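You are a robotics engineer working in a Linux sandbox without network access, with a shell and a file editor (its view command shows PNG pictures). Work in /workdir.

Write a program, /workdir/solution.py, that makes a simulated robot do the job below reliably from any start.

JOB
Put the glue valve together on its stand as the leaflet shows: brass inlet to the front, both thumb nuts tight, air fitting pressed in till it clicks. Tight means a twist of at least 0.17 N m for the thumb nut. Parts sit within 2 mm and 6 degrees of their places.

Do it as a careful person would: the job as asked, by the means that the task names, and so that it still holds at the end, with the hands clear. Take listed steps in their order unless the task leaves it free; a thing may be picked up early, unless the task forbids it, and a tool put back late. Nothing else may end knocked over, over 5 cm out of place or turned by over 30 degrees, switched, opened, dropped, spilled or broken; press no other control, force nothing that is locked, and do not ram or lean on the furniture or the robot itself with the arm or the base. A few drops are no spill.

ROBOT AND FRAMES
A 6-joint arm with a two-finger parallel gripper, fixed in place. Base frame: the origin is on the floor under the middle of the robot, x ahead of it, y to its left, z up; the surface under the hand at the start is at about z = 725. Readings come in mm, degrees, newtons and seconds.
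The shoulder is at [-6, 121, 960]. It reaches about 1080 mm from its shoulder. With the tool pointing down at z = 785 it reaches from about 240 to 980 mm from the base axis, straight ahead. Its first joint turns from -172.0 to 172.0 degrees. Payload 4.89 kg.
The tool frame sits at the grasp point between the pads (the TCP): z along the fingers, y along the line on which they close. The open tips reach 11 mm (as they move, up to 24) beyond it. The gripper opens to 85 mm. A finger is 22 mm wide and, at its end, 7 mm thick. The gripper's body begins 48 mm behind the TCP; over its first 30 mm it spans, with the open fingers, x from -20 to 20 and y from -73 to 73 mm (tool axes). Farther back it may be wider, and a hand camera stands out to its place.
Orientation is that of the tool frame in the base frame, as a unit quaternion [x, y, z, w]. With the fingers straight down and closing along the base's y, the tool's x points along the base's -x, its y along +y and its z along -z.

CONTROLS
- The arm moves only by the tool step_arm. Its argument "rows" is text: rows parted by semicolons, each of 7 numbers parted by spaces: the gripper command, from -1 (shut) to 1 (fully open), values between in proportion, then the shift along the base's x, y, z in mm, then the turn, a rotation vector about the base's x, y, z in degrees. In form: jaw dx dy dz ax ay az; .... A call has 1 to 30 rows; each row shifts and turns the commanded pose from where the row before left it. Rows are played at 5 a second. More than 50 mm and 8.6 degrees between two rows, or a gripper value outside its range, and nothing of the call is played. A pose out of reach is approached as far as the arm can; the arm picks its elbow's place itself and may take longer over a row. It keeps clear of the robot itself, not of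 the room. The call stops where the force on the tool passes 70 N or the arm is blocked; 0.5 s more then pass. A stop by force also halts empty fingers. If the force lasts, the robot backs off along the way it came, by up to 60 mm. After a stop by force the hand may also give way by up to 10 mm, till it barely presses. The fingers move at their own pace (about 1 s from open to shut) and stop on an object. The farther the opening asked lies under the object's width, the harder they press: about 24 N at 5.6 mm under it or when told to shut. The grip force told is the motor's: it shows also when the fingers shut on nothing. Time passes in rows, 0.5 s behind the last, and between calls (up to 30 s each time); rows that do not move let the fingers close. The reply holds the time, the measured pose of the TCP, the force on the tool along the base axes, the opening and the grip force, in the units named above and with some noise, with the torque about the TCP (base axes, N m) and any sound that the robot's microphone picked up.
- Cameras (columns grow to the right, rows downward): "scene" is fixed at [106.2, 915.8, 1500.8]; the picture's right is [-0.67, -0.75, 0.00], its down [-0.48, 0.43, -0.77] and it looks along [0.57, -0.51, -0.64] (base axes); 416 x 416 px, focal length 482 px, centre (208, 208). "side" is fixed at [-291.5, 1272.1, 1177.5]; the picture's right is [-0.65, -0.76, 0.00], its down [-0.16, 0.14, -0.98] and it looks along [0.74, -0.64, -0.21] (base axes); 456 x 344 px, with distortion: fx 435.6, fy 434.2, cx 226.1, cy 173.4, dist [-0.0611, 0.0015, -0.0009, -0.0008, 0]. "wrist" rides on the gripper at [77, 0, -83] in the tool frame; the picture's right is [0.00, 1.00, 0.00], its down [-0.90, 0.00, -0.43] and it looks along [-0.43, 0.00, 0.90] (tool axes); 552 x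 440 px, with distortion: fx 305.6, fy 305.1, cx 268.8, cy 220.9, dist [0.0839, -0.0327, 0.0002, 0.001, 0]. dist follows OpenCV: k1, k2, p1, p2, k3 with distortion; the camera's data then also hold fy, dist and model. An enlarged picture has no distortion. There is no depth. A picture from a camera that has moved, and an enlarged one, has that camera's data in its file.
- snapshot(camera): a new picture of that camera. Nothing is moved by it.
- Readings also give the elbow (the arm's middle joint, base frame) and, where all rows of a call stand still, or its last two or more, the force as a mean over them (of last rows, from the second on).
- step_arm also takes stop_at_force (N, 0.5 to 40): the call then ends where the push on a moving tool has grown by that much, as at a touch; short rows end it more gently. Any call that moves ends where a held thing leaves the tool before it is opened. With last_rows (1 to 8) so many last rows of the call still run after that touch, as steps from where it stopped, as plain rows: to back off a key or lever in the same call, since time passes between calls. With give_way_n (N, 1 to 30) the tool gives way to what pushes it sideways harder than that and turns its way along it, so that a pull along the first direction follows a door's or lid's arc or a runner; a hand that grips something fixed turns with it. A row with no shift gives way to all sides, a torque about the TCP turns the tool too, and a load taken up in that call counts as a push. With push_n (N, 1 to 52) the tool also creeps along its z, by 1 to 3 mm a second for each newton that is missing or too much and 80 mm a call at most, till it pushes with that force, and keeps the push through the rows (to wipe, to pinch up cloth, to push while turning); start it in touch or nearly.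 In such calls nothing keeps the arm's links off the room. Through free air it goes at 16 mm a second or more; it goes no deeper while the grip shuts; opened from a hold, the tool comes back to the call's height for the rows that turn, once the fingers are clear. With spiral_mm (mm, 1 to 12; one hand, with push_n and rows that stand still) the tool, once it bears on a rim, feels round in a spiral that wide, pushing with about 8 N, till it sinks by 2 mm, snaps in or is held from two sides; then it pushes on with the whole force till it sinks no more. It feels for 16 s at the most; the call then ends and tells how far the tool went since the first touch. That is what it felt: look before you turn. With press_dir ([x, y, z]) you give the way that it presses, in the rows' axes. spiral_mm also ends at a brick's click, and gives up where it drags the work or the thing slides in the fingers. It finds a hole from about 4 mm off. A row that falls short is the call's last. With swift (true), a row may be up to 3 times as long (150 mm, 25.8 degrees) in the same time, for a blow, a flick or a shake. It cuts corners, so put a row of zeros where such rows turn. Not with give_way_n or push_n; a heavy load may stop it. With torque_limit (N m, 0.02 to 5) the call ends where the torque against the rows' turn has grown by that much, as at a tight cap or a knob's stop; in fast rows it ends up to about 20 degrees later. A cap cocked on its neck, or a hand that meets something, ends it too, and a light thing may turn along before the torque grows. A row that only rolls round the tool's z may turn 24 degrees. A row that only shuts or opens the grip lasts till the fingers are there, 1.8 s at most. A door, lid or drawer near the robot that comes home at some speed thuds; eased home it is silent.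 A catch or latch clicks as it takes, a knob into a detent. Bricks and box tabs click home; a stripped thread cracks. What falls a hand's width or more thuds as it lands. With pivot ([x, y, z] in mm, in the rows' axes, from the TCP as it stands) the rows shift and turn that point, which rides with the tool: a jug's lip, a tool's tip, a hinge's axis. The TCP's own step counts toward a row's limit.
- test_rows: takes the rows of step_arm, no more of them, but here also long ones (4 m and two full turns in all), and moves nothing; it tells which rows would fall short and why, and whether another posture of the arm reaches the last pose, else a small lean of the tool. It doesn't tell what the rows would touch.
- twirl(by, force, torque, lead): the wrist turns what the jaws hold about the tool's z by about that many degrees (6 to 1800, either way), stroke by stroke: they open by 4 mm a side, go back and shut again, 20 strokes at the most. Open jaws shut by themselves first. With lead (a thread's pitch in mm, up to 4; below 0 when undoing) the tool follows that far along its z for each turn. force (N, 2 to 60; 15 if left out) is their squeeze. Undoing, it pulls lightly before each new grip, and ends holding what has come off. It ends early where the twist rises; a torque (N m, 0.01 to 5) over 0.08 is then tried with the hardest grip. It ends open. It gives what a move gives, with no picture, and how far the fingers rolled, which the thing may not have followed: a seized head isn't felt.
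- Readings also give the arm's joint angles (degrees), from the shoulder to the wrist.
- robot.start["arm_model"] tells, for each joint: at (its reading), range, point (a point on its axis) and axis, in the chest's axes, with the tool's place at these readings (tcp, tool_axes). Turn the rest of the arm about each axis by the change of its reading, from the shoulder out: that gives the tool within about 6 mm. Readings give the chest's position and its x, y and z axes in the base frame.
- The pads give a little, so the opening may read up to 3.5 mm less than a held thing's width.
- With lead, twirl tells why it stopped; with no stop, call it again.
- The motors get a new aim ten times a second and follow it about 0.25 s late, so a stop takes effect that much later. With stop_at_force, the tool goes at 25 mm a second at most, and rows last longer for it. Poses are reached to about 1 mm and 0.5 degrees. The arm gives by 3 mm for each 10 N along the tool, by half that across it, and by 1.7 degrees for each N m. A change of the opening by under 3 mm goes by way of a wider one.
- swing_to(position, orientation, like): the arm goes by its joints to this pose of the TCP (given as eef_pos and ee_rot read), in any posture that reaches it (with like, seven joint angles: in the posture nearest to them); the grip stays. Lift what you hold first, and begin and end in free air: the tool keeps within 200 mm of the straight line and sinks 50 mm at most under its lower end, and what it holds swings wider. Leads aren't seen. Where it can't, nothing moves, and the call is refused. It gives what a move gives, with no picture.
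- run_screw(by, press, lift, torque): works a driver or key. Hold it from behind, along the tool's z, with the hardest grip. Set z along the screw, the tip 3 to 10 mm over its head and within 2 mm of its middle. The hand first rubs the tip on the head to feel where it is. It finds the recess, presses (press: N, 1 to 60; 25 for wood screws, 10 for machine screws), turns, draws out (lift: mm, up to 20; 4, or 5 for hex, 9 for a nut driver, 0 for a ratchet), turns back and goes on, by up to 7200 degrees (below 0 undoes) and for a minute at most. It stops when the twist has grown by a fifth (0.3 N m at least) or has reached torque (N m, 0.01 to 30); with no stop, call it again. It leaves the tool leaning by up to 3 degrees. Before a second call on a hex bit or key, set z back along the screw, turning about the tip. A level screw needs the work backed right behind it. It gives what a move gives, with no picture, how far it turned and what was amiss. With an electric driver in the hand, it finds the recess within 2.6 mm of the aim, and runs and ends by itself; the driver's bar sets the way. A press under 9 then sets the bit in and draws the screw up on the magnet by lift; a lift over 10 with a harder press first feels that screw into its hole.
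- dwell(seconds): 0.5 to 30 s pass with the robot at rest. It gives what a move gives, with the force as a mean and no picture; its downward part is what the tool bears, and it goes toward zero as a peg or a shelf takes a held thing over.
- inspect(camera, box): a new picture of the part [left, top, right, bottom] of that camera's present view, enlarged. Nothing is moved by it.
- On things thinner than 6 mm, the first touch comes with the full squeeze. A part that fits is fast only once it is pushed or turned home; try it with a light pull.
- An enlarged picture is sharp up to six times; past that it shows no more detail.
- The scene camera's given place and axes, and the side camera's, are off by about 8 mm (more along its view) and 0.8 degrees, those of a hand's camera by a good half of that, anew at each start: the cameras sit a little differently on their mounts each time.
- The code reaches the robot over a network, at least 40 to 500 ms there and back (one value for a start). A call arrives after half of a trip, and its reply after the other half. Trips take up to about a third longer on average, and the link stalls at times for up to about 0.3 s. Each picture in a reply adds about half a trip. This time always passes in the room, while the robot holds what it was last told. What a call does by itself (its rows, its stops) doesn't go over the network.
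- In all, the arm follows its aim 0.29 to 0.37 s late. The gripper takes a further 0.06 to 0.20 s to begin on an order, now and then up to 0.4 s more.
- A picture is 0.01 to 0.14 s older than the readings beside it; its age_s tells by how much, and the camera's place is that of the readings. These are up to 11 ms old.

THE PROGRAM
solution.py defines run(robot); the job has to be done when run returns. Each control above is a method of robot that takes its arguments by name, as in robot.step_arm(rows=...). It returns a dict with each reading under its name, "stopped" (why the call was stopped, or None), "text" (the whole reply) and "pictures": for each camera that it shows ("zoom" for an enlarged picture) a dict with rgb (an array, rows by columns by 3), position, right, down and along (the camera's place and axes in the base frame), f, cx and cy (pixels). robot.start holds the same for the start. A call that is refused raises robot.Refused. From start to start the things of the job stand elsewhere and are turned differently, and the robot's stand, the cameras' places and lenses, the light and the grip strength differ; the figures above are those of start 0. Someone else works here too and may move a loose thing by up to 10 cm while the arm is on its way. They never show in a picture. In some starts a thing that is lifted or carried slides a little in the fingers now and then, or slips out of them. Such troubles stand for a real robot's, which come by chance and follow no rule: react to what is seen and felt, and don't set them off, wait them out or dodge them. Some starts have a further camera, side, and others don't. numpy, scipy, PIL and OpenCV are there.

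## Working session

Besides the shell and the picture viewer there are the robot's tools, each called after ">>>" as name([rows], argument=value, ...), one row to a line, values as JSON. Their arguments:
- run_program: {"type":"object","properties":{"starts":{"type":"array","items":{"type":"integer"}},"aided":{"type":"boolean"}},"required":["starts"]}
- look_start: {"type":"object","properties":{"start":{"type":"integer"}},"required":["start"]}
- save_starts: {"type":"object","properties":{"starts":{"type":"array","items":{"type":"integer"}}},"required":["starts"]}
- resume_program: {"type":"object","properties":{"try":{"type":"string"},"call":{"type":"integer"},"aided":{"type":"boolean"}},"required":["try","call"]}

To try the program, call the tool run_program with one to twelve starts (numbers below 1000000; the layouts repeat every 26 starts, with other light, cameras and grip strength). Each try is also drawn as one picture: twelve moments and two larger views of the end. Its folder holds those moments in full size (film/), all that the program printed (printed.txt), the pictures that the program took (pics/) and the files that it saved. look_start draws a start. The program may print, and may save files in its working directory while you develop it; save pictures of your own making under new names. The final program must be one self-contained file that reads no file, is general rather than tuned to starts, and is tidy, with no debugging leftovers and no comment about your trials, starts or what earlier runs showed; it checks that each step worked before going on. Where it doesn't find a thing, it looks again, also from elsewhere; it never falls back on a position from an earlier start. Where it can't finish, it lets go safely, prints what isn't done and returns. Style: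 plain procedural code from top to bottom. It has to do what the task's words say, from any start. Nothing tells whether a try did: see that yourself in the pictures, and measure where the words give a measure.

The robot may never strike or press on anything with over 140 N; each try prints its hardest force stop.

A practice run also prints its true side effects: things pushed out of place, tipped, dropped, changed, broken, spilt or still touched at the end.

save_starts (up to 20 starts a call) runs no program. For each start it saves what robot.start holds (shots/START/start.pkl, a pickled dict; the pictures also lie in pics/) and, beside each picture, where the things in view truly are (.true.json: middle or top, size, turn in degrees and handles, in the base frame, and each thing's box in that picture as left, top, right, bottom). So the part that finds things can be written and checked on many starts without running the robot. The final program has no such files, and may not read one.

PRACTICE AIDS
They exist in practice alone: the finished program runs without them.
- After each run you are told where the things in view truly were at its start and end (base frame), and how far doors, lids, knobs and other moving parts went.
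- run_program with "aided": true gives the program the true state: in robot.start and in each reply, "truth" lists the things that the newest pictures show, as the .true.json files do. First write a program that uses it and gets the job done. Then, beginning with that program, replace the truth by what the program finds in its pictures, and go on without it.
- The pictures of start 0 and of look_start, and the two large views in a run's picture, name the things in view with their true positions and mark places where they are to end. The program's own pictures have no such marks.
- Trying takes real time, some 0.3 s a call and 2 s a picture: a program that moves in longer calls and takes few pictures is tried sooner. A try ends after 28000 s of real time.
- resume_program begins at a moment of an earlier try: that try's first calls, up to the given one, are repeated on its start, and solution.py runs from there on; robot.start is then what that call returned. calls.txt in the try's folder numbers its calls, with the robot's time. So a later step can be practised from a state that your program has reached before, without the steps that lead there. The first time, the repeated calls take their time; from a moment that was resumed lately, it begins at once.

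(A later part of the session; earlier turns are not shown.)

```bash
cd /workdir && cat build.sh && wc -l src/*.py && cat src/1_shapes.py
```

```text
#!/bin/bash
# build.sh [debug [trial.py]]
cd /workdir; cat src/[0-9]*.py > solution.py
[ -n "$1" ] && cat src/debug.py >> solution.py
[ -n "$2" ] && cat $2 >> solution.py
python3 -c "compile(open('solution.py').read(),'s','exec')"; wc -l solution.py
  188 src/1_shapes.py
  243 src/2_vision.py
  421 src/3_arm.py
  216 src/4_job.py
   73 src/debug.py
 1141 total
"""Put the glue valve together on its stand.

The hand camera surveys the bench and is calibrated on the stand. Each part is then
found by fitting its edges in pictures, gripped, measured again in the fingers, set in
its place by feel and checked. Lengths are in mm, angles in degrees, poses are 4 x 4.
"""
from itertools import product
from types import SimpleNamespace

import cv2
import numpy as np
from numpy.linalg import inv, norm
from scipy.optimize import least_squares
from scipy.spatial.transform import Rotation


class Setback(Exception):
    """A step did not work."""


arm = SimpleNamespace()     # the robot, its last readings and what it holds
camera = SimpleNamespace()  # the hand camera's lens, mount and colours
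bench = SimpleNamespace()   # the bench's height and where the things on it were last seen


# ---------------------------------------------------------------- poses

def frame(at=(0, 0, 0), yaw=0, pitch=0, roll=0):
    pose = np.eye(4)
    pose[:3, 3] = at
    if yaw or pitch or roll:
        pose[:3, :3] = Rotation.from_euler('ZYX', [yaw, pitch, roll], degrees=True).as_matrix()
    return pose


def nudge(six):
    """The pose given by a shift and a rotation vector."""
    pose = frame(six[:3])
    pose[:3, :3] = Rotation.from_rotvec(six[3:], degrees=True).as_matrix()
    return pose


def raised(pose, height):
    return frame((0, 0, height)) @ pose


def apply(pose, points):
    return np.asarray(points, float) @ pose[:3, :3].T + pose[:3, 3]


def unit(vectors):
    return vectors / np.maximum(norm(vectors, axis=-1, keepdims=True), 1e-9)


def wrap(angle):
    return (angle + 180) % 360 - 180


def heading(vector):
    return np.degrees(np.arctan2(vector[1], vector[0]))


def lean(vector):
    """The angle between a unit vector and straight up."""
    return np.degrees(np.arccos(np.clip(vector[2], -1, 1)))


def turn_between(first, second):
    return Rotation.from_matrix(second[:3, :3] @ first[:3, :3].T).as_rotvec(degrees=True)


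# ---------------------------------------------------------------- shapes

def box(x, y, z, colour=None, within=np.eye(4)):
    spans = np.array([x, y, z], float)
    return SimpleNamespace(round=False, pose=within @ frame(spans.mean(1)),
                           half=abs(spans[:, 1] - spans[:, 0]) / 2, colour=colour)


def cylinder(radius, z, colour=None, within=np.eye(4)):
    solid = box((-radius, radius), (-radius, radius), z, colour, within)
    solid.round = True
    return solid


def line(start, end, spacing):
    """Points along an edge, each with the edge's direction."""
    count = int(norm(end - start) / spacing) + 1
    points = start + (np.arange(count)[:, None] + .5) / count * (end - start)
    return np.stack([points, np.tile(unit(end - start), (count, 1))], 1)


def circle(centre, radius, spacing):
    angles = np.linspace(0, 2 * np.pi, max(16, int(2 * np.pi * radius / spacing)), endpoint=False)
    out = np.c_[np.cos(angles), np.sin(angles), 0 * angles]
    return np.stack([centre + radius * out, np.cross([0, 0, 1], out)], 1)


def moved_edges(pose, edges):
    return edges @ pose[:3, :3].T + [pose[:3, 3], (0, 0, 0)]


def solid_edges(solid, spacing):
    """A box's edges, or a cage round a cylinder."""
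    if solid.round:
        edges = [circle((0, 0, end * solid.half[2]), solid.half[0], spacing) for end in (-1, 1)]
        edges += [line(a, b, spacing) for a, b in zip(edges[0][::2, 0], edges[1][::2, 0])]
    else:
        corners = np.array(list(product((-1, 1), repeat=3)))
        edges = [line(a * solid.half, b * solid.half, spacing)
                 for a in corners for b in corners if (a != b).sum() == 1 and b.sum() > a.sum()]
    return moved_edges(solid.pose, np.concatenate(edges))


def cage(solids, spacing):
    return np.concatenate([solid_edges(solid, spacing)[:, 0] for solid in solids])


def shape(solids, rings, spacing, repeats=360):
    """Solids, rings (x, y, z, radius) on their faces, and the turn after which it looks alike."""
    edges = [solid_edges(solid, spacing) for solid in solids if not solid.round]
    edges += [circle(ring[:3], ring[3], spacing) for ring in rings]
    hull = cage(solids, 4)
    middle = (hull.min(0) + hull.max(0)) / 2
    return SimpleNamespace(solids=solids, edges=np.concatenate(edges), spacing=spacing, hull=hull,
                           repeats=repeats, middle=middle, radius=norm(hull - middle, axis=1).max())


def plate(height, colour, bore, inlet=()):
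    holes = [(0, y, z, radius) for z in (0, height)
             for y, radius in ((-ROD_Y, 3.6), (0, bore), (ROD_Y, 3.6))]
    return shape([box((-17, 17), (-37, 37), (0, height), colour), *inlet], holes, 2.5,
                 360 if inlet else 180)


def distance(solids, pose, points):
    """How far each point lies outside the solids (below 0: inside)."""
    nearest = np.full(np.shape(points)[:-1], np.inf)
    for solid in solids:
        x, y, z = np.moveaxis(abs(apply(inv(pose @ solid.pose), points)), -1, 0)
        if solid.round:
            over = np.array([np.hypot(x, y) - solid.half[0], z - solid.half[2]])
        else:
            over = np.array([x - solid.half[0], y - solid.half[1], z - solid.half[2]])
        outside = np.sqrt((np.maximum(over, 0) ** 2).sum(0))
        nearest = np.minimum(nearest, outside + np.minimum(over.max(0), 0))
    return nearest


# A part's origin is under its middle as it sits in the valve. The stand's is on the bench,
# midway between its rods. The front is toward -x.
ROD_Y, ROD_TOP = 26, 116
SEAT, CHAMBER, GLAND, NEEDLE, CYLINDER, COVER, FITTING = (
    'seat plate', 'glue chamber', 'gland plate', 'piston needle', 'air cylinder',
    'cylinder cover', 'air fitting')
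NUTS = ('first thumb nut', 'second thumb nut')
PLATES = (SEAT, CHAMBER, GLAND, CYLINDER, COVER)
STAND, HOLDER, LEAFLET = 'stand', 'holder', 'leaflet'
INLET = frame((-17, 0, 10), pitch=-90)
NUT = shape([cylinder(12.4, (4, 16), 'grey'), cylinder(7, (0, 4))],
            [(0, 0, 16, 3.2), (0, 0, 16, 12.4), (0, 0, 4, 12.4), (0, 0, 0, 7), (0, 0, 0, 3.2)], 1.5, 0)
SHAPES = {
    SEAT: plate(10, 'grey', 2.6),
    CHAMBER: plate(20, 'grey', 2.9, [cylinder(6.5, (0, 6), None, INLET),
                                     cylinder(4.5, (6, 18), 'brass', INLET)]),
    GLAND: plate(10, 'brass', 2.6),
    NEEDLE: shape([cylinder(9.5, (36, 51)), cylinder(2, (5, 36)), cylinder(.8, (0, 1))],
                  [(0, 0, 35, 8.3), (0, 0, 42.8, 9.55), (0, 0, 45.2, 9.55), (0, 0, 53, 7.8)], 1.2, 0),
    CYLINDER: plate(22, 'blue', 10.1),
    COVER: plate(10, 'black', 4.3),
    NUTS[0]: NUT,
    NUTS[1]: NUT,
    FITTING: shape([cylinder(7, (14, 33), 'blue'), cylinder(8, (33, 36)), cylinder(7.5, (9, 14)),
                    cylinder(4, (0, 9))],
                   [(0, 0, 36, 3.1), (0, 0, 36, 8), (0, 0, 14, 7.05), (0, 0, 9, 7.5)], 1.2, 0),
    STAND: shape([box((-44, 49), (-59, 59), (0, 6), 'grey'), box((-17, 17), (-37, 37), (20, 32)),
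                  box((17, 31), (-25, 25), (6, 32)),
                  *[cylinder(3, (32, ROD_TOP - 2), None, frame((0, y, 0))) for y in (-ROD_Y, ROD_Y)],
                  *[cylinder(5, (6, 8.3), None, frame((x, y, 0))) for x in (-33, 38) for y in (-48, 48)]],
                 [(x, y, 8.3, radius) for x in (-33, 38) for y in (-48, 48) for radius in (2, 5)], 4),
    HOLDER: shape([box((-55, 55), (-25, 25), (0, 40), 'grey')], [(-30, 0, 40, 2.8)], 4),
    LEAFLET: shape([box((0, 305), (-215, 215), (-170, 4), None, frame(pitch=-62))], [], 50),
}
# The order of work, and each part's place on the stand.
PLACES = {SEAT: (0, 0, 32), CHAMBER: (0, 0, 42), GLAND: (0, 0, 62), NEEDLE: (0, 0, 37),
          CYLINDER: (0, 0, 72), COVER: (0, 0, 94), NUTS[0]: (0, ROD_Y, 104),
          NUTS[1]: (0, -ROD_Y, 104), FITTING: (0, 0, 95)}
IN_HOLDER = frame((30, 0, 31))
```

```bash
cd /workdir && cat src/2_vision.py
```

```text
# ---------------------------------------------------------------- pictures

def told_camera_pose(data):
    pose = frame(data['position'])
    axes = np.array([data['right'], data['down'], data['along']]).T
    pose[:3, :3] = Rotation.from_matrix(axes).as_matrix()
    return pose


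def as_picture(data):
    told = told_camera_pose(data)
    pose = told @ camera.correction
    return SimpleNamespace(rgb=cv2.GaussianBlur(np.asarray(data['rgb'], np.float32), (0, 0), .7),
                           told=told, pose=pose, eye=pose[:3, 3], f=data['f'],
                           centre=np.array([data['cx'], data['cy']]) - .5, blinds=[])


def project(picture, points):
    local = apply(inv(picture.pose), points)
    return local[..., :2] / np.maximum(local[..., 2:], 1) * picture.f + picture.centre


def cast(picture, points, height):
    """Where the camera's rays through the points meet a level plane."""
    rays = points - picture.eye
    return picture.eye + rays * (height - picture.eye[2]) / np.minimum(rays[..., 2:], -1e-3)


def unproject(picture, pixels, height):
    flat = (np.asarray(pixels, float) - picture.centre) / picture.f
    return cast(picture, apply(picture.pose, np.insert(flat, 2, 1, axis=-1)), height)


def inside(picture, pixels, border=2):
    return ((pixels > border) & (pixels < np.array(picture.rgb.shape[1::-1]) - 1 - border)).all(-1)


def sample(image, pixels):
    return cv2.remap(image, pixels.astype(np.float32), None, cv2.INTER_LINEAR,
                     borderMode=cv2.BORDER_REPLICATE)


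def tints(rgb):
    """Greenness, blueness and brightness, on a logarithmic scale."""
    red, green, blue = np.moveaxis(np.log(rgb + 8), -1, 0)
    return np.array([green - (red + blue) / 2, blue - red, green])


def learn_bench_colour(pictures):
    found = np.concatenate([tints(picture.rgb[::4, ::4]).reshape(3, -1) for picture in pictures], 1)
    camera.bench_tints = np.median(found[:, found[0] >= np.percentile(found[0], 50)], axis=1)


def colours(rgb):
    green, blue, light = tints(rgb)
    blue, light = blue - camera.bench_tints[1], light - camera.bench_tints[2]
    plain = abs(blue) < .45
    on_bench = plain & (green > .55 * camera.bench_tints[0])
    return {'bench': on_bench, 'blue': blue >= .45, 'brass': blue <= -.45,
            'black': plain & ~on_bench & (light < -.35), 'grey': plain & ~on_bench & (light > -.45)}


def edge_field(image):
    """For each pixel the doubled angle of its edge, as a vector of length 0 (flat) to 1."""
    dx, dy = (cv2.Sobel(image, cv2.CV_32F, i, 1 - i, scale=1 / 8) for i in (1, 0))
    xx, yy, xy = (dx * dx).sum(2), (dy * dy).sum(2), (dx * dy).sum(2)
    return np.dstack([yy - xx, -2 * xy]) / (xx + yy + 12)[..., None]


def doubled(directions):
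    x, y = unit(directions).T
    return np.c_[x * x - y * y, 2 * x * y]


# ---------------------------------------------------------------- fitting shapes to pictures

def hidden(solids, pose, points, eye, steps=np.geomspace(.5, 80, 12)):
    rays = points[:, None] + unit(eye - points)[:, None] * steps[:, None]
    return distance(solids, pose, rays).min(1) < -.03


def visible_edges(picture, form, pose):
    """The edges and outlines of a shape that the camera sees, in the base frame."""
    edges = [form.edges]
    for solid in form.solids:
        eye = apply(inv(pose @ solid.pose), picture.eye)
        radius, length = solid.half[0], solid.half * (0, 0, 1)
        if solid.round and norm(eye[:2]) > radius + .15 * abs(eye[2]):
            for side in (-1, 1):
                angle = np.arctan2(eye[1], eye[0]) + side * np.arccos(radius / norm(eye[:2]))
                rim = radius * np.array([np.cos(angle), np.sin(angle), 0])
                edges.append(moved_edges(solid.pose, line(rim - length, rim + length, form.spacing)))
    edges = moved_edges(pose, np.concatenate(edges))
    edges = edges[~hidden(form.solids, pose, edges[:, 0], picture.eye)]
    for solids, place in picture.blinds:
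        edges = edges[~hidden(solids, place, edges[:, 0], picture.eye, np.arange(1, 120, 4.))]
    return edges


def search(picture, form, poses, reach, cell):
    """Slide each pose about level by up to reach; return the score and pose that match best."""
    seen = [visible_edges(picture, form, pose) for pose in poses]
    if min(map(len, seen)) < 10:
        return 0, poses[0]
    height = np.median(seen[0][:, 0, 2])
    flat = [cast(picture, edges[:, 0], height)[:, :2] for edges in seen]
    low, high = np.concatenate(flat).min(0), np.concatenate(flat).max(0)
    slack = int(reach / cell) + 1
    columns, rows = np.minimum((high - low) / cell + 2, 600).astype(int)
    x, y = np.meshgrid(np.arange(-slack, columns + slack), np.arange(-slack, rows + slack))
    plan = np.dstack([low[0] + x * cell, low[1] + y * cell, np.full(x.shape, height)])
    blur = .5 * cell * picture.f / norm(picture.eye - poses[0][:3, 3])
    field = edge_field(sample(cv2.GaussianBlur(picture.rgb, (0, 0), blur), project(picture, plan)))
    best = 0, poses[0]
    for pose, edges, points in zip(poses, seen, flat):
        ahead = cast(picture, edges[:, 0] + .1 * edges[:, 1], height)[:, :2]
        column, row = np.minimum(np.rint((points - low) / cell), (columns - 1, rows - 1)).astype(int).T
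        template = np.zeros((rows, columns, 2), np.float32)
        np.add.at(template, (row, column), doubled(ahead - points) / len(points))
        _, score, _, at = cv2.minMaxLoc(cv2.matchTemplate(field, template, cv2.TM_CCORR))
        if score > best[0]:
            best = score, frame((*(np.array(at) - slack) * cell, 0)) @ pose
    return best


def match_edges(picture, edges, reach):
    """Look across each edge for the picture's own; return pixels, normals (mm/px) and weights."""
    pixels = project(picture, edges[:, 0])
    along = unit(project(picture, edges[:, 0] + .1 * edges[:, 1]) - pixels)
    across = along[:, ::-1] * (-1, 1)
    scale = picture.f / norm(edges[:, 0].mean(0) - picture.eye)
    span = max(reach * scale, 1.5)
    offsets = np.arange(-int(2 * span) - 3, int(2 * span) + 4) / 2
    track = pixels[:, None] + offsets[:, None] * across[:, None]
    profile = sum(sample(picture.rgb, track + k * along[:, None]) for k in (-1.2, 0, 1.2)) / 3
    slope = norm(profile[:, 4:] - profile[:, :-4], axis=2) / 2
    before, here, after, offsets = slope[:, :-2], slope[:, 1:-1], slope[:, 2:], offsets[3:-3]
    merit = np.sqrt(here) * ((here >= before) & (here > after)) * np.exp(-(offsets / span) ** 2)
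    pick = np.arange(len(edges)), merit.argmax(1)
    bend = np.maximum(2 * here - before - after, 1e-6)[pick]
    offset = offsets[pick[1]] + np.clip((after - before)[pick] / bend, -1, 1) / 4
    weight = (merit[pick] > 0) * inside(picture, pixels) * here[pick] ** 2 / (here[pick] ** 2 + 16)
    return pixels + offset[:, None] * across, across / scale, weight


def agreement(picture, form, pose):
    """The share of a shape's edges that the picture shows."""
    edges = visible_edges(picture, form, pose)
    if len(edges) < 10:
        return 0
    pixels = project(picture, edges[:, 0])
    along = project(picture, edges[:, 0] + .1 * edges[:, 1]) - pixels
    found = sample(edge_field(picture.rgb), pixels[None])[0]
    return ((found * doubled(along)).sum(1) * inside(picture, pixels)).mean()


def refine(pictures, form, pose, freedom, axes=np.eye(4), reaches=(2.5, 2, 1.5, 1, .7, .5)):
    """Pull a pose onto the pictures' edges. freedom: its likely error along and about the axes."""
    pivot = axes.copy()
    pivot[:3, 3] = apply(pose, form.middle)
    local = inv(pivot) @ pose
    change = np.zeros(6)
    for reach in reaches:
        pose = pivot @ nudge(change) @ local
        tries = [pivot @ nudge(change + step) @ local @ inv(pose) for step in .01 * np.eye(6)]
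        matches = []
        for picture in pictures:
            edges = visible_edges(picture, form, pose)
            if len(edges) >= 10:
                pixels, across, weight = match_edges(picture, edges, reach)
                misses = [((project(picture, apply(trial, edges[:, 0])) - pixels) * across).sum(1)
                          for trial in (np.eye(4), *tries)]
                matches.append(np.array([weight, *misses]))
        if not matches:
            return 0, pose
        weight, miss, *nudged = np.concatenate(matches, 1)
        slopes = (np.array(nudged) - miss) / .01
        stiffness = (.5 * reach / np.array(freedom)) ** 2
        step = np.zeros(6)
        for _ in range(5):
            pull = slopes * weight / (1 + ((miss + step @ slopes) / (.3 * reach)) ** 2)
            step = -np.linalg.solve(pull @ slopes.T + np.diag(stiffness), pull @ miss + stiffness * change)
        change += step
    pose = pivot @ nudge(change) @ local
    return np.mean([agreement(picture, form, pose) for picture in pictures]), pose


def right_colour(picture, form, pose):
    spread = np.array(list(product((-.65, -.3, .3, .65), repeat=3)))
    for solid in form.solids:
        if solid.colour:
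            points = apply(pose @ solid.pose, spread * solid.half)
            if colours(sample(picture.rgb, project(picture, points)[None]))[solid.colour].mean() < .35:
                return False
    return True


def resting_poses(name, spot):
    """The ways in which a thing may lie with its middle over a spot, each with all its turns."""
    form = SHAPES[name]
    ways = []
    for pitch in (90, 180) if name == NEEDLE else (0,):
        tipped = frame(pitch=pitch) @ frame(-form.middle)
        height = bench.z - apply(tipped, form.hull)[:, 2].min()
        yaws = range(0, max(form.repeats, 1) if pitch % 180 == 0 else 360, 5)
        poses = [frame((*spot[:2], height), yaw) @ tipped for yaw in yaws]
        ways += [poses[:36], poses[36:]] if name == CHAMBER else [poses]
    return ways


ON_BENCH = (9, 9, 1, .3, .3, 9)
LEAST_AREA = {SEAT: 1700, CHAMBER: 1700, GLAND: 1700, CYLINDER: 1500, COVER: 1500, NUTS[0]: 300,
              NUTS[1]: 300, NEEDLE: 100, FITTING: 120, STAND: 7000, HOLDER: 4000}


def sightings(picture, names):
    """Try the named things on each patch that stands out from the bench."""
    masks = colours(picture.rgb)
    patches = cv2.morphologyEx((~masks['bench']).astype(np.uint8), cv2.MORPH_CLOSE, np.ones((5, 5)))
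    count, labels, stats, _ = cv2.connectedComponentsWithStats(patches)
    found = []
    for label in range(1, count):
        left, top, width, height, _ = stats[label]
        corners = unproject(picture, list(product((left, left + width), (top, top + height))), bench.z + 10)
        spot, extent = corners.mean(0), norm(corners[3] - corners[0]) / 2
        pixel_area = norm(np.cross(corners[3] - corners[0], corners[2] - corners[1])) / 2 / width / height
        if stats[label, 4] * pixel_area > 32000 or extent > 220:
            continue
        for name in names:
            form = SHAPES[name]
            area = masks[form.solids[0].colour or 'grey'][labels == label].sum() * pixel_area
            if area < LEAST_AREA[name]:
                continue
            for poses in resting_poses(name, spot):
                cell = np.clip(form.radius / 30, .8, 2)
                score, pose = search(picture, form, poses, max(extent - form.radius / 2, 22), cell)
                if score > .25:
                    score, pose = refine([picture], form, pose, ON_BENCH, reaches=(2.5, 1.5, 1))
                    if right_colour(picture, form, pose):
                        found.append((score, name, pose))
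    return found
```

```bash
cd /workdir && cat src/3_arm.py
```

```text
# ---------------------------------------------------------------- the arm's reach and bulk

OPEN, SHUT = 85, 0
HAND_BODY = [box((-20, 20), (-38, 38), (-96, -49)), cylinder(41, (-200, -93)),
             box((-56, -28), (-20, 20), (-122, -77)), box((28, 101), (-17, 17), (-128, -75))]
HAND_BODY_HULL = cage(HAND_BODY, 9)


def measure_arm(start):
    """Take the link lengths from the robot's own model."""
    model = start['arm_model']
    points, axes = np.array(model['point']), np.array(model['axis'])
    arm.shoulder = points[0] + start['chest position']
    arm.upper, arm.fore = (norm(np.cross(points[b] - points[a], axes[1])) for a, b in ((1, 3), (3, 4)))
    arm.offset = (points[5] - points[0]) @ axes[1]
    arm.wrist = abs((points[6] - points[5]) @ axes[5])
    arm.hand = abs((model['tcp'] - points[5]) @ axes[6])


def posture(pose):
    """How the arm would stand at a tool pose, and by how much it could reach farther."""
    ahead = pose[:3, 2]
    wrist = pose[:3, 3] - arm.hand * ahead
    out = wrist - arm.shoulder
    swing = np.arctan2(out[1], out[0]) - np.arcsin(min(arm.offset / norm(out[:2]), 1))
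    side = np.array([-np.sin(swing), np.cos(swing), 0])
    link = unit(np.cross(ahead, side))
    knee = wrist - arm.wrist * link
    forearm_end = knee - arm.offset * side
    roll = np.degrees(np.arctan2(link @ pose[:3, 1], -link @ pose[:3, 0]))
    stretch = norm(forearm_end - arm.shoulder)
    possible = abs(roll) < 167 and abs(ahead @ side) < .85 and stretch > 240 and norm(out[:2]) > 250
    links = np.r_[np.linspace(wrist + 45 * ahead, wrist - 20 * ahead, 3),
                  np.linspace(wrist, knee - 20 * link, 5), np.linspace(knee, forearm_end - 20 * side, 6)]
    return SimpleNamespace(spare=arm.upper + arm.fore - 2 - stretch if possible else -1,
                           roll=roll, yaw=np.degrees(swing) - roll, links=links)


def fingertip(gap):
    """How far the fingertips reach beyond the TCP at an opening."""
    return np.sqrt(57.15 ** 2 - (gap / 2 - 4.9) ** 2) - 32.6


def fingers(gap):
    """The fingers' solids and points on them, in the tool frame."""
    gap = round(gap)
    if gap not in arm.fingers:
        tip, face = fingertip(gap), gap / 2
        parts = [((-11, 11), (face, face + 7), (tip - 38, tip)),
                 ((-8, 8), (face, face + 13.5), (tip - 42, tip - 5)),
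                 ((-18, 18), (face - 2, face + 32), (tip - 58, tip - 37)),
                 ((-20, 20), (5, 63 + gap / 8), (-95, tip - 56))]
        solids = [box(*part, within=frame(yaw=yaw)) for part in parts for yaw in (0, 180)]
        arm.fingers[gap] = solids, np.r_[cage(solids[:4], 4), cage(solids[4:], 8)]
    return arm.fingers[gap]


def middle_of(name):
    return apply(bench.at[name], SHAPES[name].middle)


def clearance(pose, gap, ignore=(), load=False):
    """The room between the hand (and its load) and the things; below 0 if the pose can't be had."""
    stance = posture(pose)
    solids, points = fingers(gap)
    solids, points = solids + HAND_BODY, apply(pose, np.r_[points, HAND_BODY_HULL])
    if stance.spare < 0 or points[:, 2].min() < bench.z - 1.5 or stance.links[:, 2].min() < bench.z + 65:
        return -1
    if load:
        points = np.r_[points, apply(pose @ arm.grip, SHAPES[arm.held].hull)]
    room, near = 30, [np.zeros((1, 3))]
    for name, place in bench.at.items():
        form = SHAPES[name]
        if name in (LEAFLET, STAND):
            room = min(room, distance(form.solids, place, stance.links).min() - 55)
        close = norm(points - middle_of(name), axis=1) < form.radius + 40
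        if name not in ignore and close.any():
            spare = 8 if name == LEAFLET else 0
            room = min(room, distance(form.solids, place, points[close]).min() - spare)
            near.append(apply(place, form.hull))
    near = np.concatenate(near)
    if load:
        room = min(room, distance(SHAPES[arm.held].solids, pose @ arm.grip, near).min())
    return min(room, distance(solids, pose, near).min())


# ---------------------------------------------------------------- moving

def take_readings(reply):
    arm.reply = reply
    arm.pose = frame(reply['eef_pos'])
    arm.pose[:3, :3] = Rotation.from_quat(reply['ee_rot']).as_matrix()
    arm.gap = reply['finger_gap']
    return reply


def way(start, goal, step):
    """Poses on the straight way to a goal, with the wrist rolling through its allowed range."""
    ends = []
    for pose in (start, goal):
        down = pose[:3, 2]
        tilt = unit(np.cross((0, 0, -1), down)) * lean(-down)
        yaw = heading(-Rotation.from_rotvec(-tilt, degrees=True).apply(pose[:3, 0]))
        usual = posture(pose).yaw
        ends.append(np.r_[pose[:3, 3], tilt, usual + wrap(yaw - usual)])
    change = ends[1] - ends[0]
    count = int(max(norm(change[:3]) / step, (norm(change[3:6]) + abs(change[6])) / 7.5)) + 1
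    return [nudge(stop[:6]) @ frame(yaw=stop[6], pitch=180) for stop in np.linspace(*ends, count + 1)]


def row(shift=(0, 0, 0), turn=(0, 0, 0)):
    return ' '.join(f'{value:.4f}' for value in (2 * arm.asked_gap / OPEN - 1, *shift, *turn))


def play(rows, **options):
    """Play rows; return why they were stopped, if they were."""
    for first in range(0, len(rows), 30):
        reply = take_readings(arm.robot.step_arm(rows=';'.join(rows[first:first + 30]), **options))
        if reply['stopped']:
            return reply['stopped']
    return None


def move(goal, step=40, rest=0, **options):
    poses = way(arm.pose, goal, step)
    rows = [row(b[:3, 3] - a[:3, 3], turn_between(a, b)) for a, b in zip(poses, poses[1:])]
    stopped = play(rows + [row()] * rest, **options)
    if arm.held:
        check_hold(stopped)
    return stopped


def check_hold(stopped):
    if stopped:
        play([row()] * 2)
    if arm.gap < max(arm.held_gap - 4, .4):
        name, arm.held = arm.held, None
        bench.expected[name] = arm.pose[:3, 3]
        raise Setback(f'the {name} left the fingers')


def glide(goal, step=40):
    """Move through free air."""
    stopped = move(goal, step, rest=1)
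    if stopped:
        raise Setback(f'the arm was stopped: {stopped}')
    if norm(goal[:3, 3] - arm.pose[:3, 3]) > 8:
        raise Setback('the arm fell short')


def settle(goal, within=.45):
    """Correct the pose until the readings agree with the goal."""
    for _ in range(10):
        miss = goal[:3, 3] - arm.pose[:3, 3]
        if norm(miss * (1, 1, .4)) < within and norm(turn_between(arm.pose, goal)) < within:
            return
        glide(goal, 10)
        within += .02


def feel(goal, force, step=2):
    """Go toward a pose until something is felt; return how far above it the tool stayed."""
    move(goal, step, stop_at_force=force)
    return arm.pose[2, 3] - goal[2, 3]


def set_gap(gap):
    if gap != arm.asked_gap:
        arm.asked_gap = gap
        play([row()] * 2)


def routes(start, goal):
    """Lists of corners to a goal, from the straightest to the highest and most roundabout."""
    yield [goal]
    for pull, height in product((0, 70, 180), (90, 130, 170, 220, 280, 340)):
        corners = []
        for pose in (start, goal):
            inward = unit((arm.shoulder - pose[:3, 3]) * (1, 1, 0))
            corners.append(raised(frame(pull * inward) @ pose, max(bench.z + height - pose[2, 3], 0)))
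        yield [*corners, goal]
        if pull:
            first, last = (raised(pose, corner[2, 3] - pose[2, 3])
                           for pose, corner in zip((start, goal), corners))
            yield [first, corners[1], goal]
            yield [corners[0], last, goal]
            yield [first, *corners, last, goal]


def travel(goal):
    """Go to a pose by a way that keeps clear of everything on the bench."""
    def room(pose):
        return clearance(pose, arm.gap, load=bool(arm.held))

    def is_free(pose):
        slack = min(spare + norm(pose[:3, 3] - end[:3, 3]) / 6 for end, spare in ends)
        return room(pose) >= min(slack - 1, 14)

    ends = [(pose, room(pose)) for pose in (arm.pose, goal)]
    for corners in routes(arm.pose, goal):
        legs = [(a, b) for a, b in zip([arm.pose, *corners], corners) if not np.allclose(a, b)]
        if all(map(is_free, corners)) and all(is_free(pose) for leg in legs for pose in way(*leg, 18)[1:]):
            for _, corner in legs:
                glide(corner, 30 if arm.held else 45)
            return
    raise Setback('no free way was found')


# ---------------------------------------------------------------- looking

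def photograph(point=None, radius=0):
    """An enlarged picture round a point, or of all that lies above the fingers."""
    lens = camera.lens
    size = np.array(lens['rgb'].shape[1::-1])
    if point is None:
        low, high = size * (.17, 0), size * (.8, .6)
    else:
        local = apply(inv(arm.pose @ camera.mount @ camera.correction), point)
        centre = local[:2] / local[2] * lens['f'] + (lens['cx'], lens['cy'])
        half = np.clip(radius / local[2] * lens['f'], 37, size[1] / 2) * size / size[1]
        centre = np.clip(centre, half, size - half)
        low, high = centre - half, centre + half
    reply = arm.robot.inspect(camera='wrist', box=[int(value) for value in (*low, *high)])
    picture = as_picture(reply['pictures']['zoom'])
    if point is not None:
        picture.blinds.append((fingers(arm.gap)[0][:6], arm.pose))
    return picture


def viewing_pose(point, range_, yaw, tilt, aside=12):
    """The tool pose that shows a point at a range, so many degrees off the fingers' direction."""
    sight = range_ * frame(pitch=-aside)[:3, 2]
    return frame(point, yaw, 180 - tilt) @ frame(-camera.mount[:3, 3] - sight)


def go_and_view(point, ignore=(), apart_from=(), range_=210):
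    """Bring the camera over a point, as steeply as it can be and away from earlier views."""
    outward = heading(point - arm.shoulder)
    options = []
    for yaw, tilt, extra in product(range(-165, 166, 15), range(-36, 49, 12), (0, 70)):
        pose = viewing_pose(point, range_ + extra, outward + yaw, tilt)
        sight = unit(apply(pose, camera.mount[:3, 3]) - point)
        stance = posture(pose)
        cost = lean(sight) + extra / 7 + abs(stance.yaw - posture(arm.pose).yaw) / 15 + abs(yaw) / 30
        for eye in apart_from:
            cost += 3 * max(0, 24 - np.degrees(np.arccos(min(sight @ unit(eye - point), 1))))
        if stance.spare > 6 and pose[2, 3] > bench.z + 70:
            options.append((cost, pose, sight))
    for _, pose, sight in sorted(options, key=lambda option: option[0]):
        ray = point + np.arange(35, range_, 8)[:, None] * sight
        in_the_way = any(distance(SHAPES[name].solids, place, ray).min() < 8
                         for name, place in bench.at.items() if name not in ignore)
        if not in_the_way and clearance(pose, arm.gap) > 15:
            travel(pose)
            return
    raise Setback('no place to look from was found')


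def find_leaflet(pictures):
    """The leaflet's foot is the longest straight border of a large bright patch near the stand."""
    stand = bench.at[STAND][:2, 3]
    border = []
    for picture in pictures:
        on_bench = colours(picture.rgb)['bench']
        _, labels, stats, _ = cv2.connectedComponentsWithStats((~on_bench).astype(np.uint8))
        large = (stats[labels, 4] > 6000) & ~on_bench
        rows, columns = np.nonzero(large & (cv2.dilate(on_bench.astype(np.uint8), np.ones((3, 3))) > 0))
        border.append(unproject(picture, np.c_[columns, rows], bench.z)[:, :2] - stand)
    border = np.unique(np.rint(np.concatenate(border) / 2), axis=0) * 2
    border = border[norm(border, axis=1) < 390]
    best = 0, None
    for yaw in range(-180, 180):
        depth, along = (border @ frame(yaw=yaw)[:2, :2]).T
        filled = np.histogram2d(depth, along, (np.arange(60, 330, 3), np.arange(-400, 401, 10)))[0] > 0
        filled = (filled[1:] | filled[:-1]).astype(np.float32)
        lengths = cv2.GaussianBlur(cv2.blur(filled, (43, 1), borderType=cv2.BORDER_CONSTANT), (3, 3), 0)
        _, share, _, (column, band) = cv2.minMaxLoc(lengths)
        if share > best[0]:
            best = share, frame((*stand, bench.z), yaw) @ frame((63 + 3 * band, 10 * column - 395, 0))
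    if best[0] > .45:
        bench.at[LEAFLET] = best[1]


def note_sightings(pictures, names):
    """Enter the named things where the pictures show them best; return those that were seen."""
    found = [sighting for picture in pictures
             for sighting in sightings(picture, {NUTS[0] if name in NUTS else name for name in names})]
    taken = [name for name in bench.at if name not in names and name in PLACES]
    for score, kind, pose in sorted(found, key=lambda seen: -seen[0] - (seen[1] in (CHAMBER, STAND)) / 2):
        spot = apply(pose, SHAPES[kind].middle)
        open_names = [name for name in (NUTS if kind in NUTS else [kind]) if name in names and name not in taken]
        crowded = any(norm((middle_of(name) - spot)[:2]) < 22 for name in taken)
        if score > .5 and open_names and not crowded:
            name = min(open_names, key=lambda name: norm(middle_of(name) - spot) if name in bench.at else 30)
            bench.at[name] = pose
            taken.append(name)
    return [name for name in names if name in taken]


def survey(names, shift=0):
    """Sweep the camera high over the bench and note the named things."""
    set_gap(OPEN)
    pictures = []
    rings = ((430, -10, (-36, 0, 36)), (560, 0, (42, 14, -14, -42)), (680, 0, (-25, 0, 25)),
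             (780, 5, (36, 18, 0, -18, -36)))
    for radius, tilt, bearings in rings:
        for bearing in bearings:
            above = frame((*arm.shoulder[:2], bench.z + 395), bench.bearing + bearing + shift)
            pose = above @ frame((radius, 0, 0), pitch=180 - tilt) @ frame(-camera.mount[:3, 3])
            if clearance(pose, OPEN) > 10:
                travel(pose)
                pictures.append(photograph())
    if camera.bench_tints is None:
        learn_bench_colour(pictures)
    bench.pictures = pictures
    return note_sightings(pictures, names)


def calibrate():
    """View the stand from many sides, and fit its pose and the camera's true mount together."""
    form, pictures, poses = SHAPES[STAND], [], []
    front = heading(bench.at[STAND][:, 0])
    views = ((330, 0, 0, 14), (200, 0, 35, 14), (230, -55, 25, 14), (200, -90, 0, 18), (250, -140, -20, 10),
             (200, 0, 0, 18), (230, 55, 25, 10), (200, 90, 0, 18), (250, 140, -20, 14))
    for range_, yaw, tilt, aside in views:
        target = apply(bench.at[STAND], (0, 0, 45))
        pose = viewing_pose(target, range_ + 20, front + yaw, tilt, aside)
        if clearance(pose, OPEN) > 15:
            travel(pose)
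            picture = photograph(target, 80)
            turns = [bench.at[STAND] @ frame(yaw=yaw) for yaw in (-2, 0, 2)]
            score, pose = refine([picture], form, search(picture, form, turns, 22, 1.2)[1], (9, 9, 9, 1, 1, 3))
            if score > .45:
                pictures.append(picture)
                poses.append(pose)
    if len(pictures) < 5:
        raise Setback('the stand was not seen well enough')

    def assume(values):
        camera.correction, bench.at[STAND] = nudge(values[:6]), first @ nudge(values[6:])
        for picture in pictures:
            picture.pose = picture.told @ camera.correction
            picture.eye = picture.pose[:3, 3]

    def misses(values):
        assume(values)
        return np.concatenate([values * (.03, .03, .03, .3, .3, .3, 0, 0, 0, 9, 9, 0)] + [
            ((project(picture, apply(bench.at[STAND], points)) - pixels) * across).sum(1) * weight
            for picture, (points, pixels, across, weight) in zip(pictures, matches)])

    first, values = frame(bench.at[STAND][:3, 3], front), np.zeros(12)
    for _ in range(2):
        matches = []
        for picture, pose in zip(pictures, poses):
            edges = visible_edges(picture, form, pose)
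            matches.append((apply(inv(pose), edges[:, 0]), *match_edges(picture, edges, .8)))
        values = least_squares(misses, values, loss='soft_l1', f_scale=.15).x
        assume(values)
        poses = [bench.at[STAND]] * len(pictures)
    if np.median(abs(misses(values))) > .3:
        raise Setback('the views of the stand do not agree')
    bench.z = bench.at[STAND][2, 3]


def find_everything():
    for shift in (0, 9, -30, 30):
        if STAND in survey([STAND, HOLDER], shift):
            break
    else:
        raise Setback('the stand was not found')
    find_leaflet(bench.pictures)
    calibrate()
    for picture in bench.pictures:
        picture.pose = picture.told @ camera.correction
        picture.eye = picture.pose[:3, 3]
    find_leaflet(bench.pictures)
    note_sightings(bench.pictures, [HOLDER, *PLATES, NEEDLE, *NUTS])
    if HOLDER in bench.at:
        bench.at[FITTING] = bench.at[HOLDER] @ IN_HOLDER


def close_up(name, point, radius):
    """A picture of a part that knows what else may hide some of it."""
    picture = photograph(point, radius)
    picture.blinds += [(SHAPES[other].solids, place) for other, place in bench.at.items()
                       if other not in (name, LEAFLET) and norm(middle_of(other) - point) < 130]
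    return picture


def about_middle(name, pose, turns):
    """The pose turned about the part's middle by each of the rotation vectors."""
    pivot = frame(apply(pose, SHAPES[name].middle))
    return [pivot @ nudge(np.r_[0, 0, 0, turn]) @ inv(pivot) @ pose for turn in turns]


def measure(name):
    """Look at a part from two sides where it was last seen; tell whether it is still there."""
    form, pose, pictures = SHAPES[name], bench.at[name], []
    for _ in range(2):
        point = apply(pose, form.middle)
        go_and_view(point, [name], [picture.eye for picture in pictures])
        picture = close_up(name, point, form.radius + 20)
        if not pictures:
            turns = about_middle(name, pose, [(0, 0, yaw) for yaw in range(-12, 13, 4)])
            pose = search(picture, form, turns, 14, .7)[1]
        pictures.append(picture)
        score, pose = refine(pictures, form, pose, (9, 9, 5, 9, 9, 9), reaches=(3, 3, 2, 2, 1.5, 1, .7, .5))
        if score < .45 or not right_colour(picture, form, pose):
            return False
    bench.at[name] = pose
    return True


def locate(name):
    """Find a part anew: where it was, else round about there, else anywhere on the bench."""
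    set_gap(OPEN)
    if name in bench.at and measure(name):
        return
    raise Setback(f'the {name} was not found')
```

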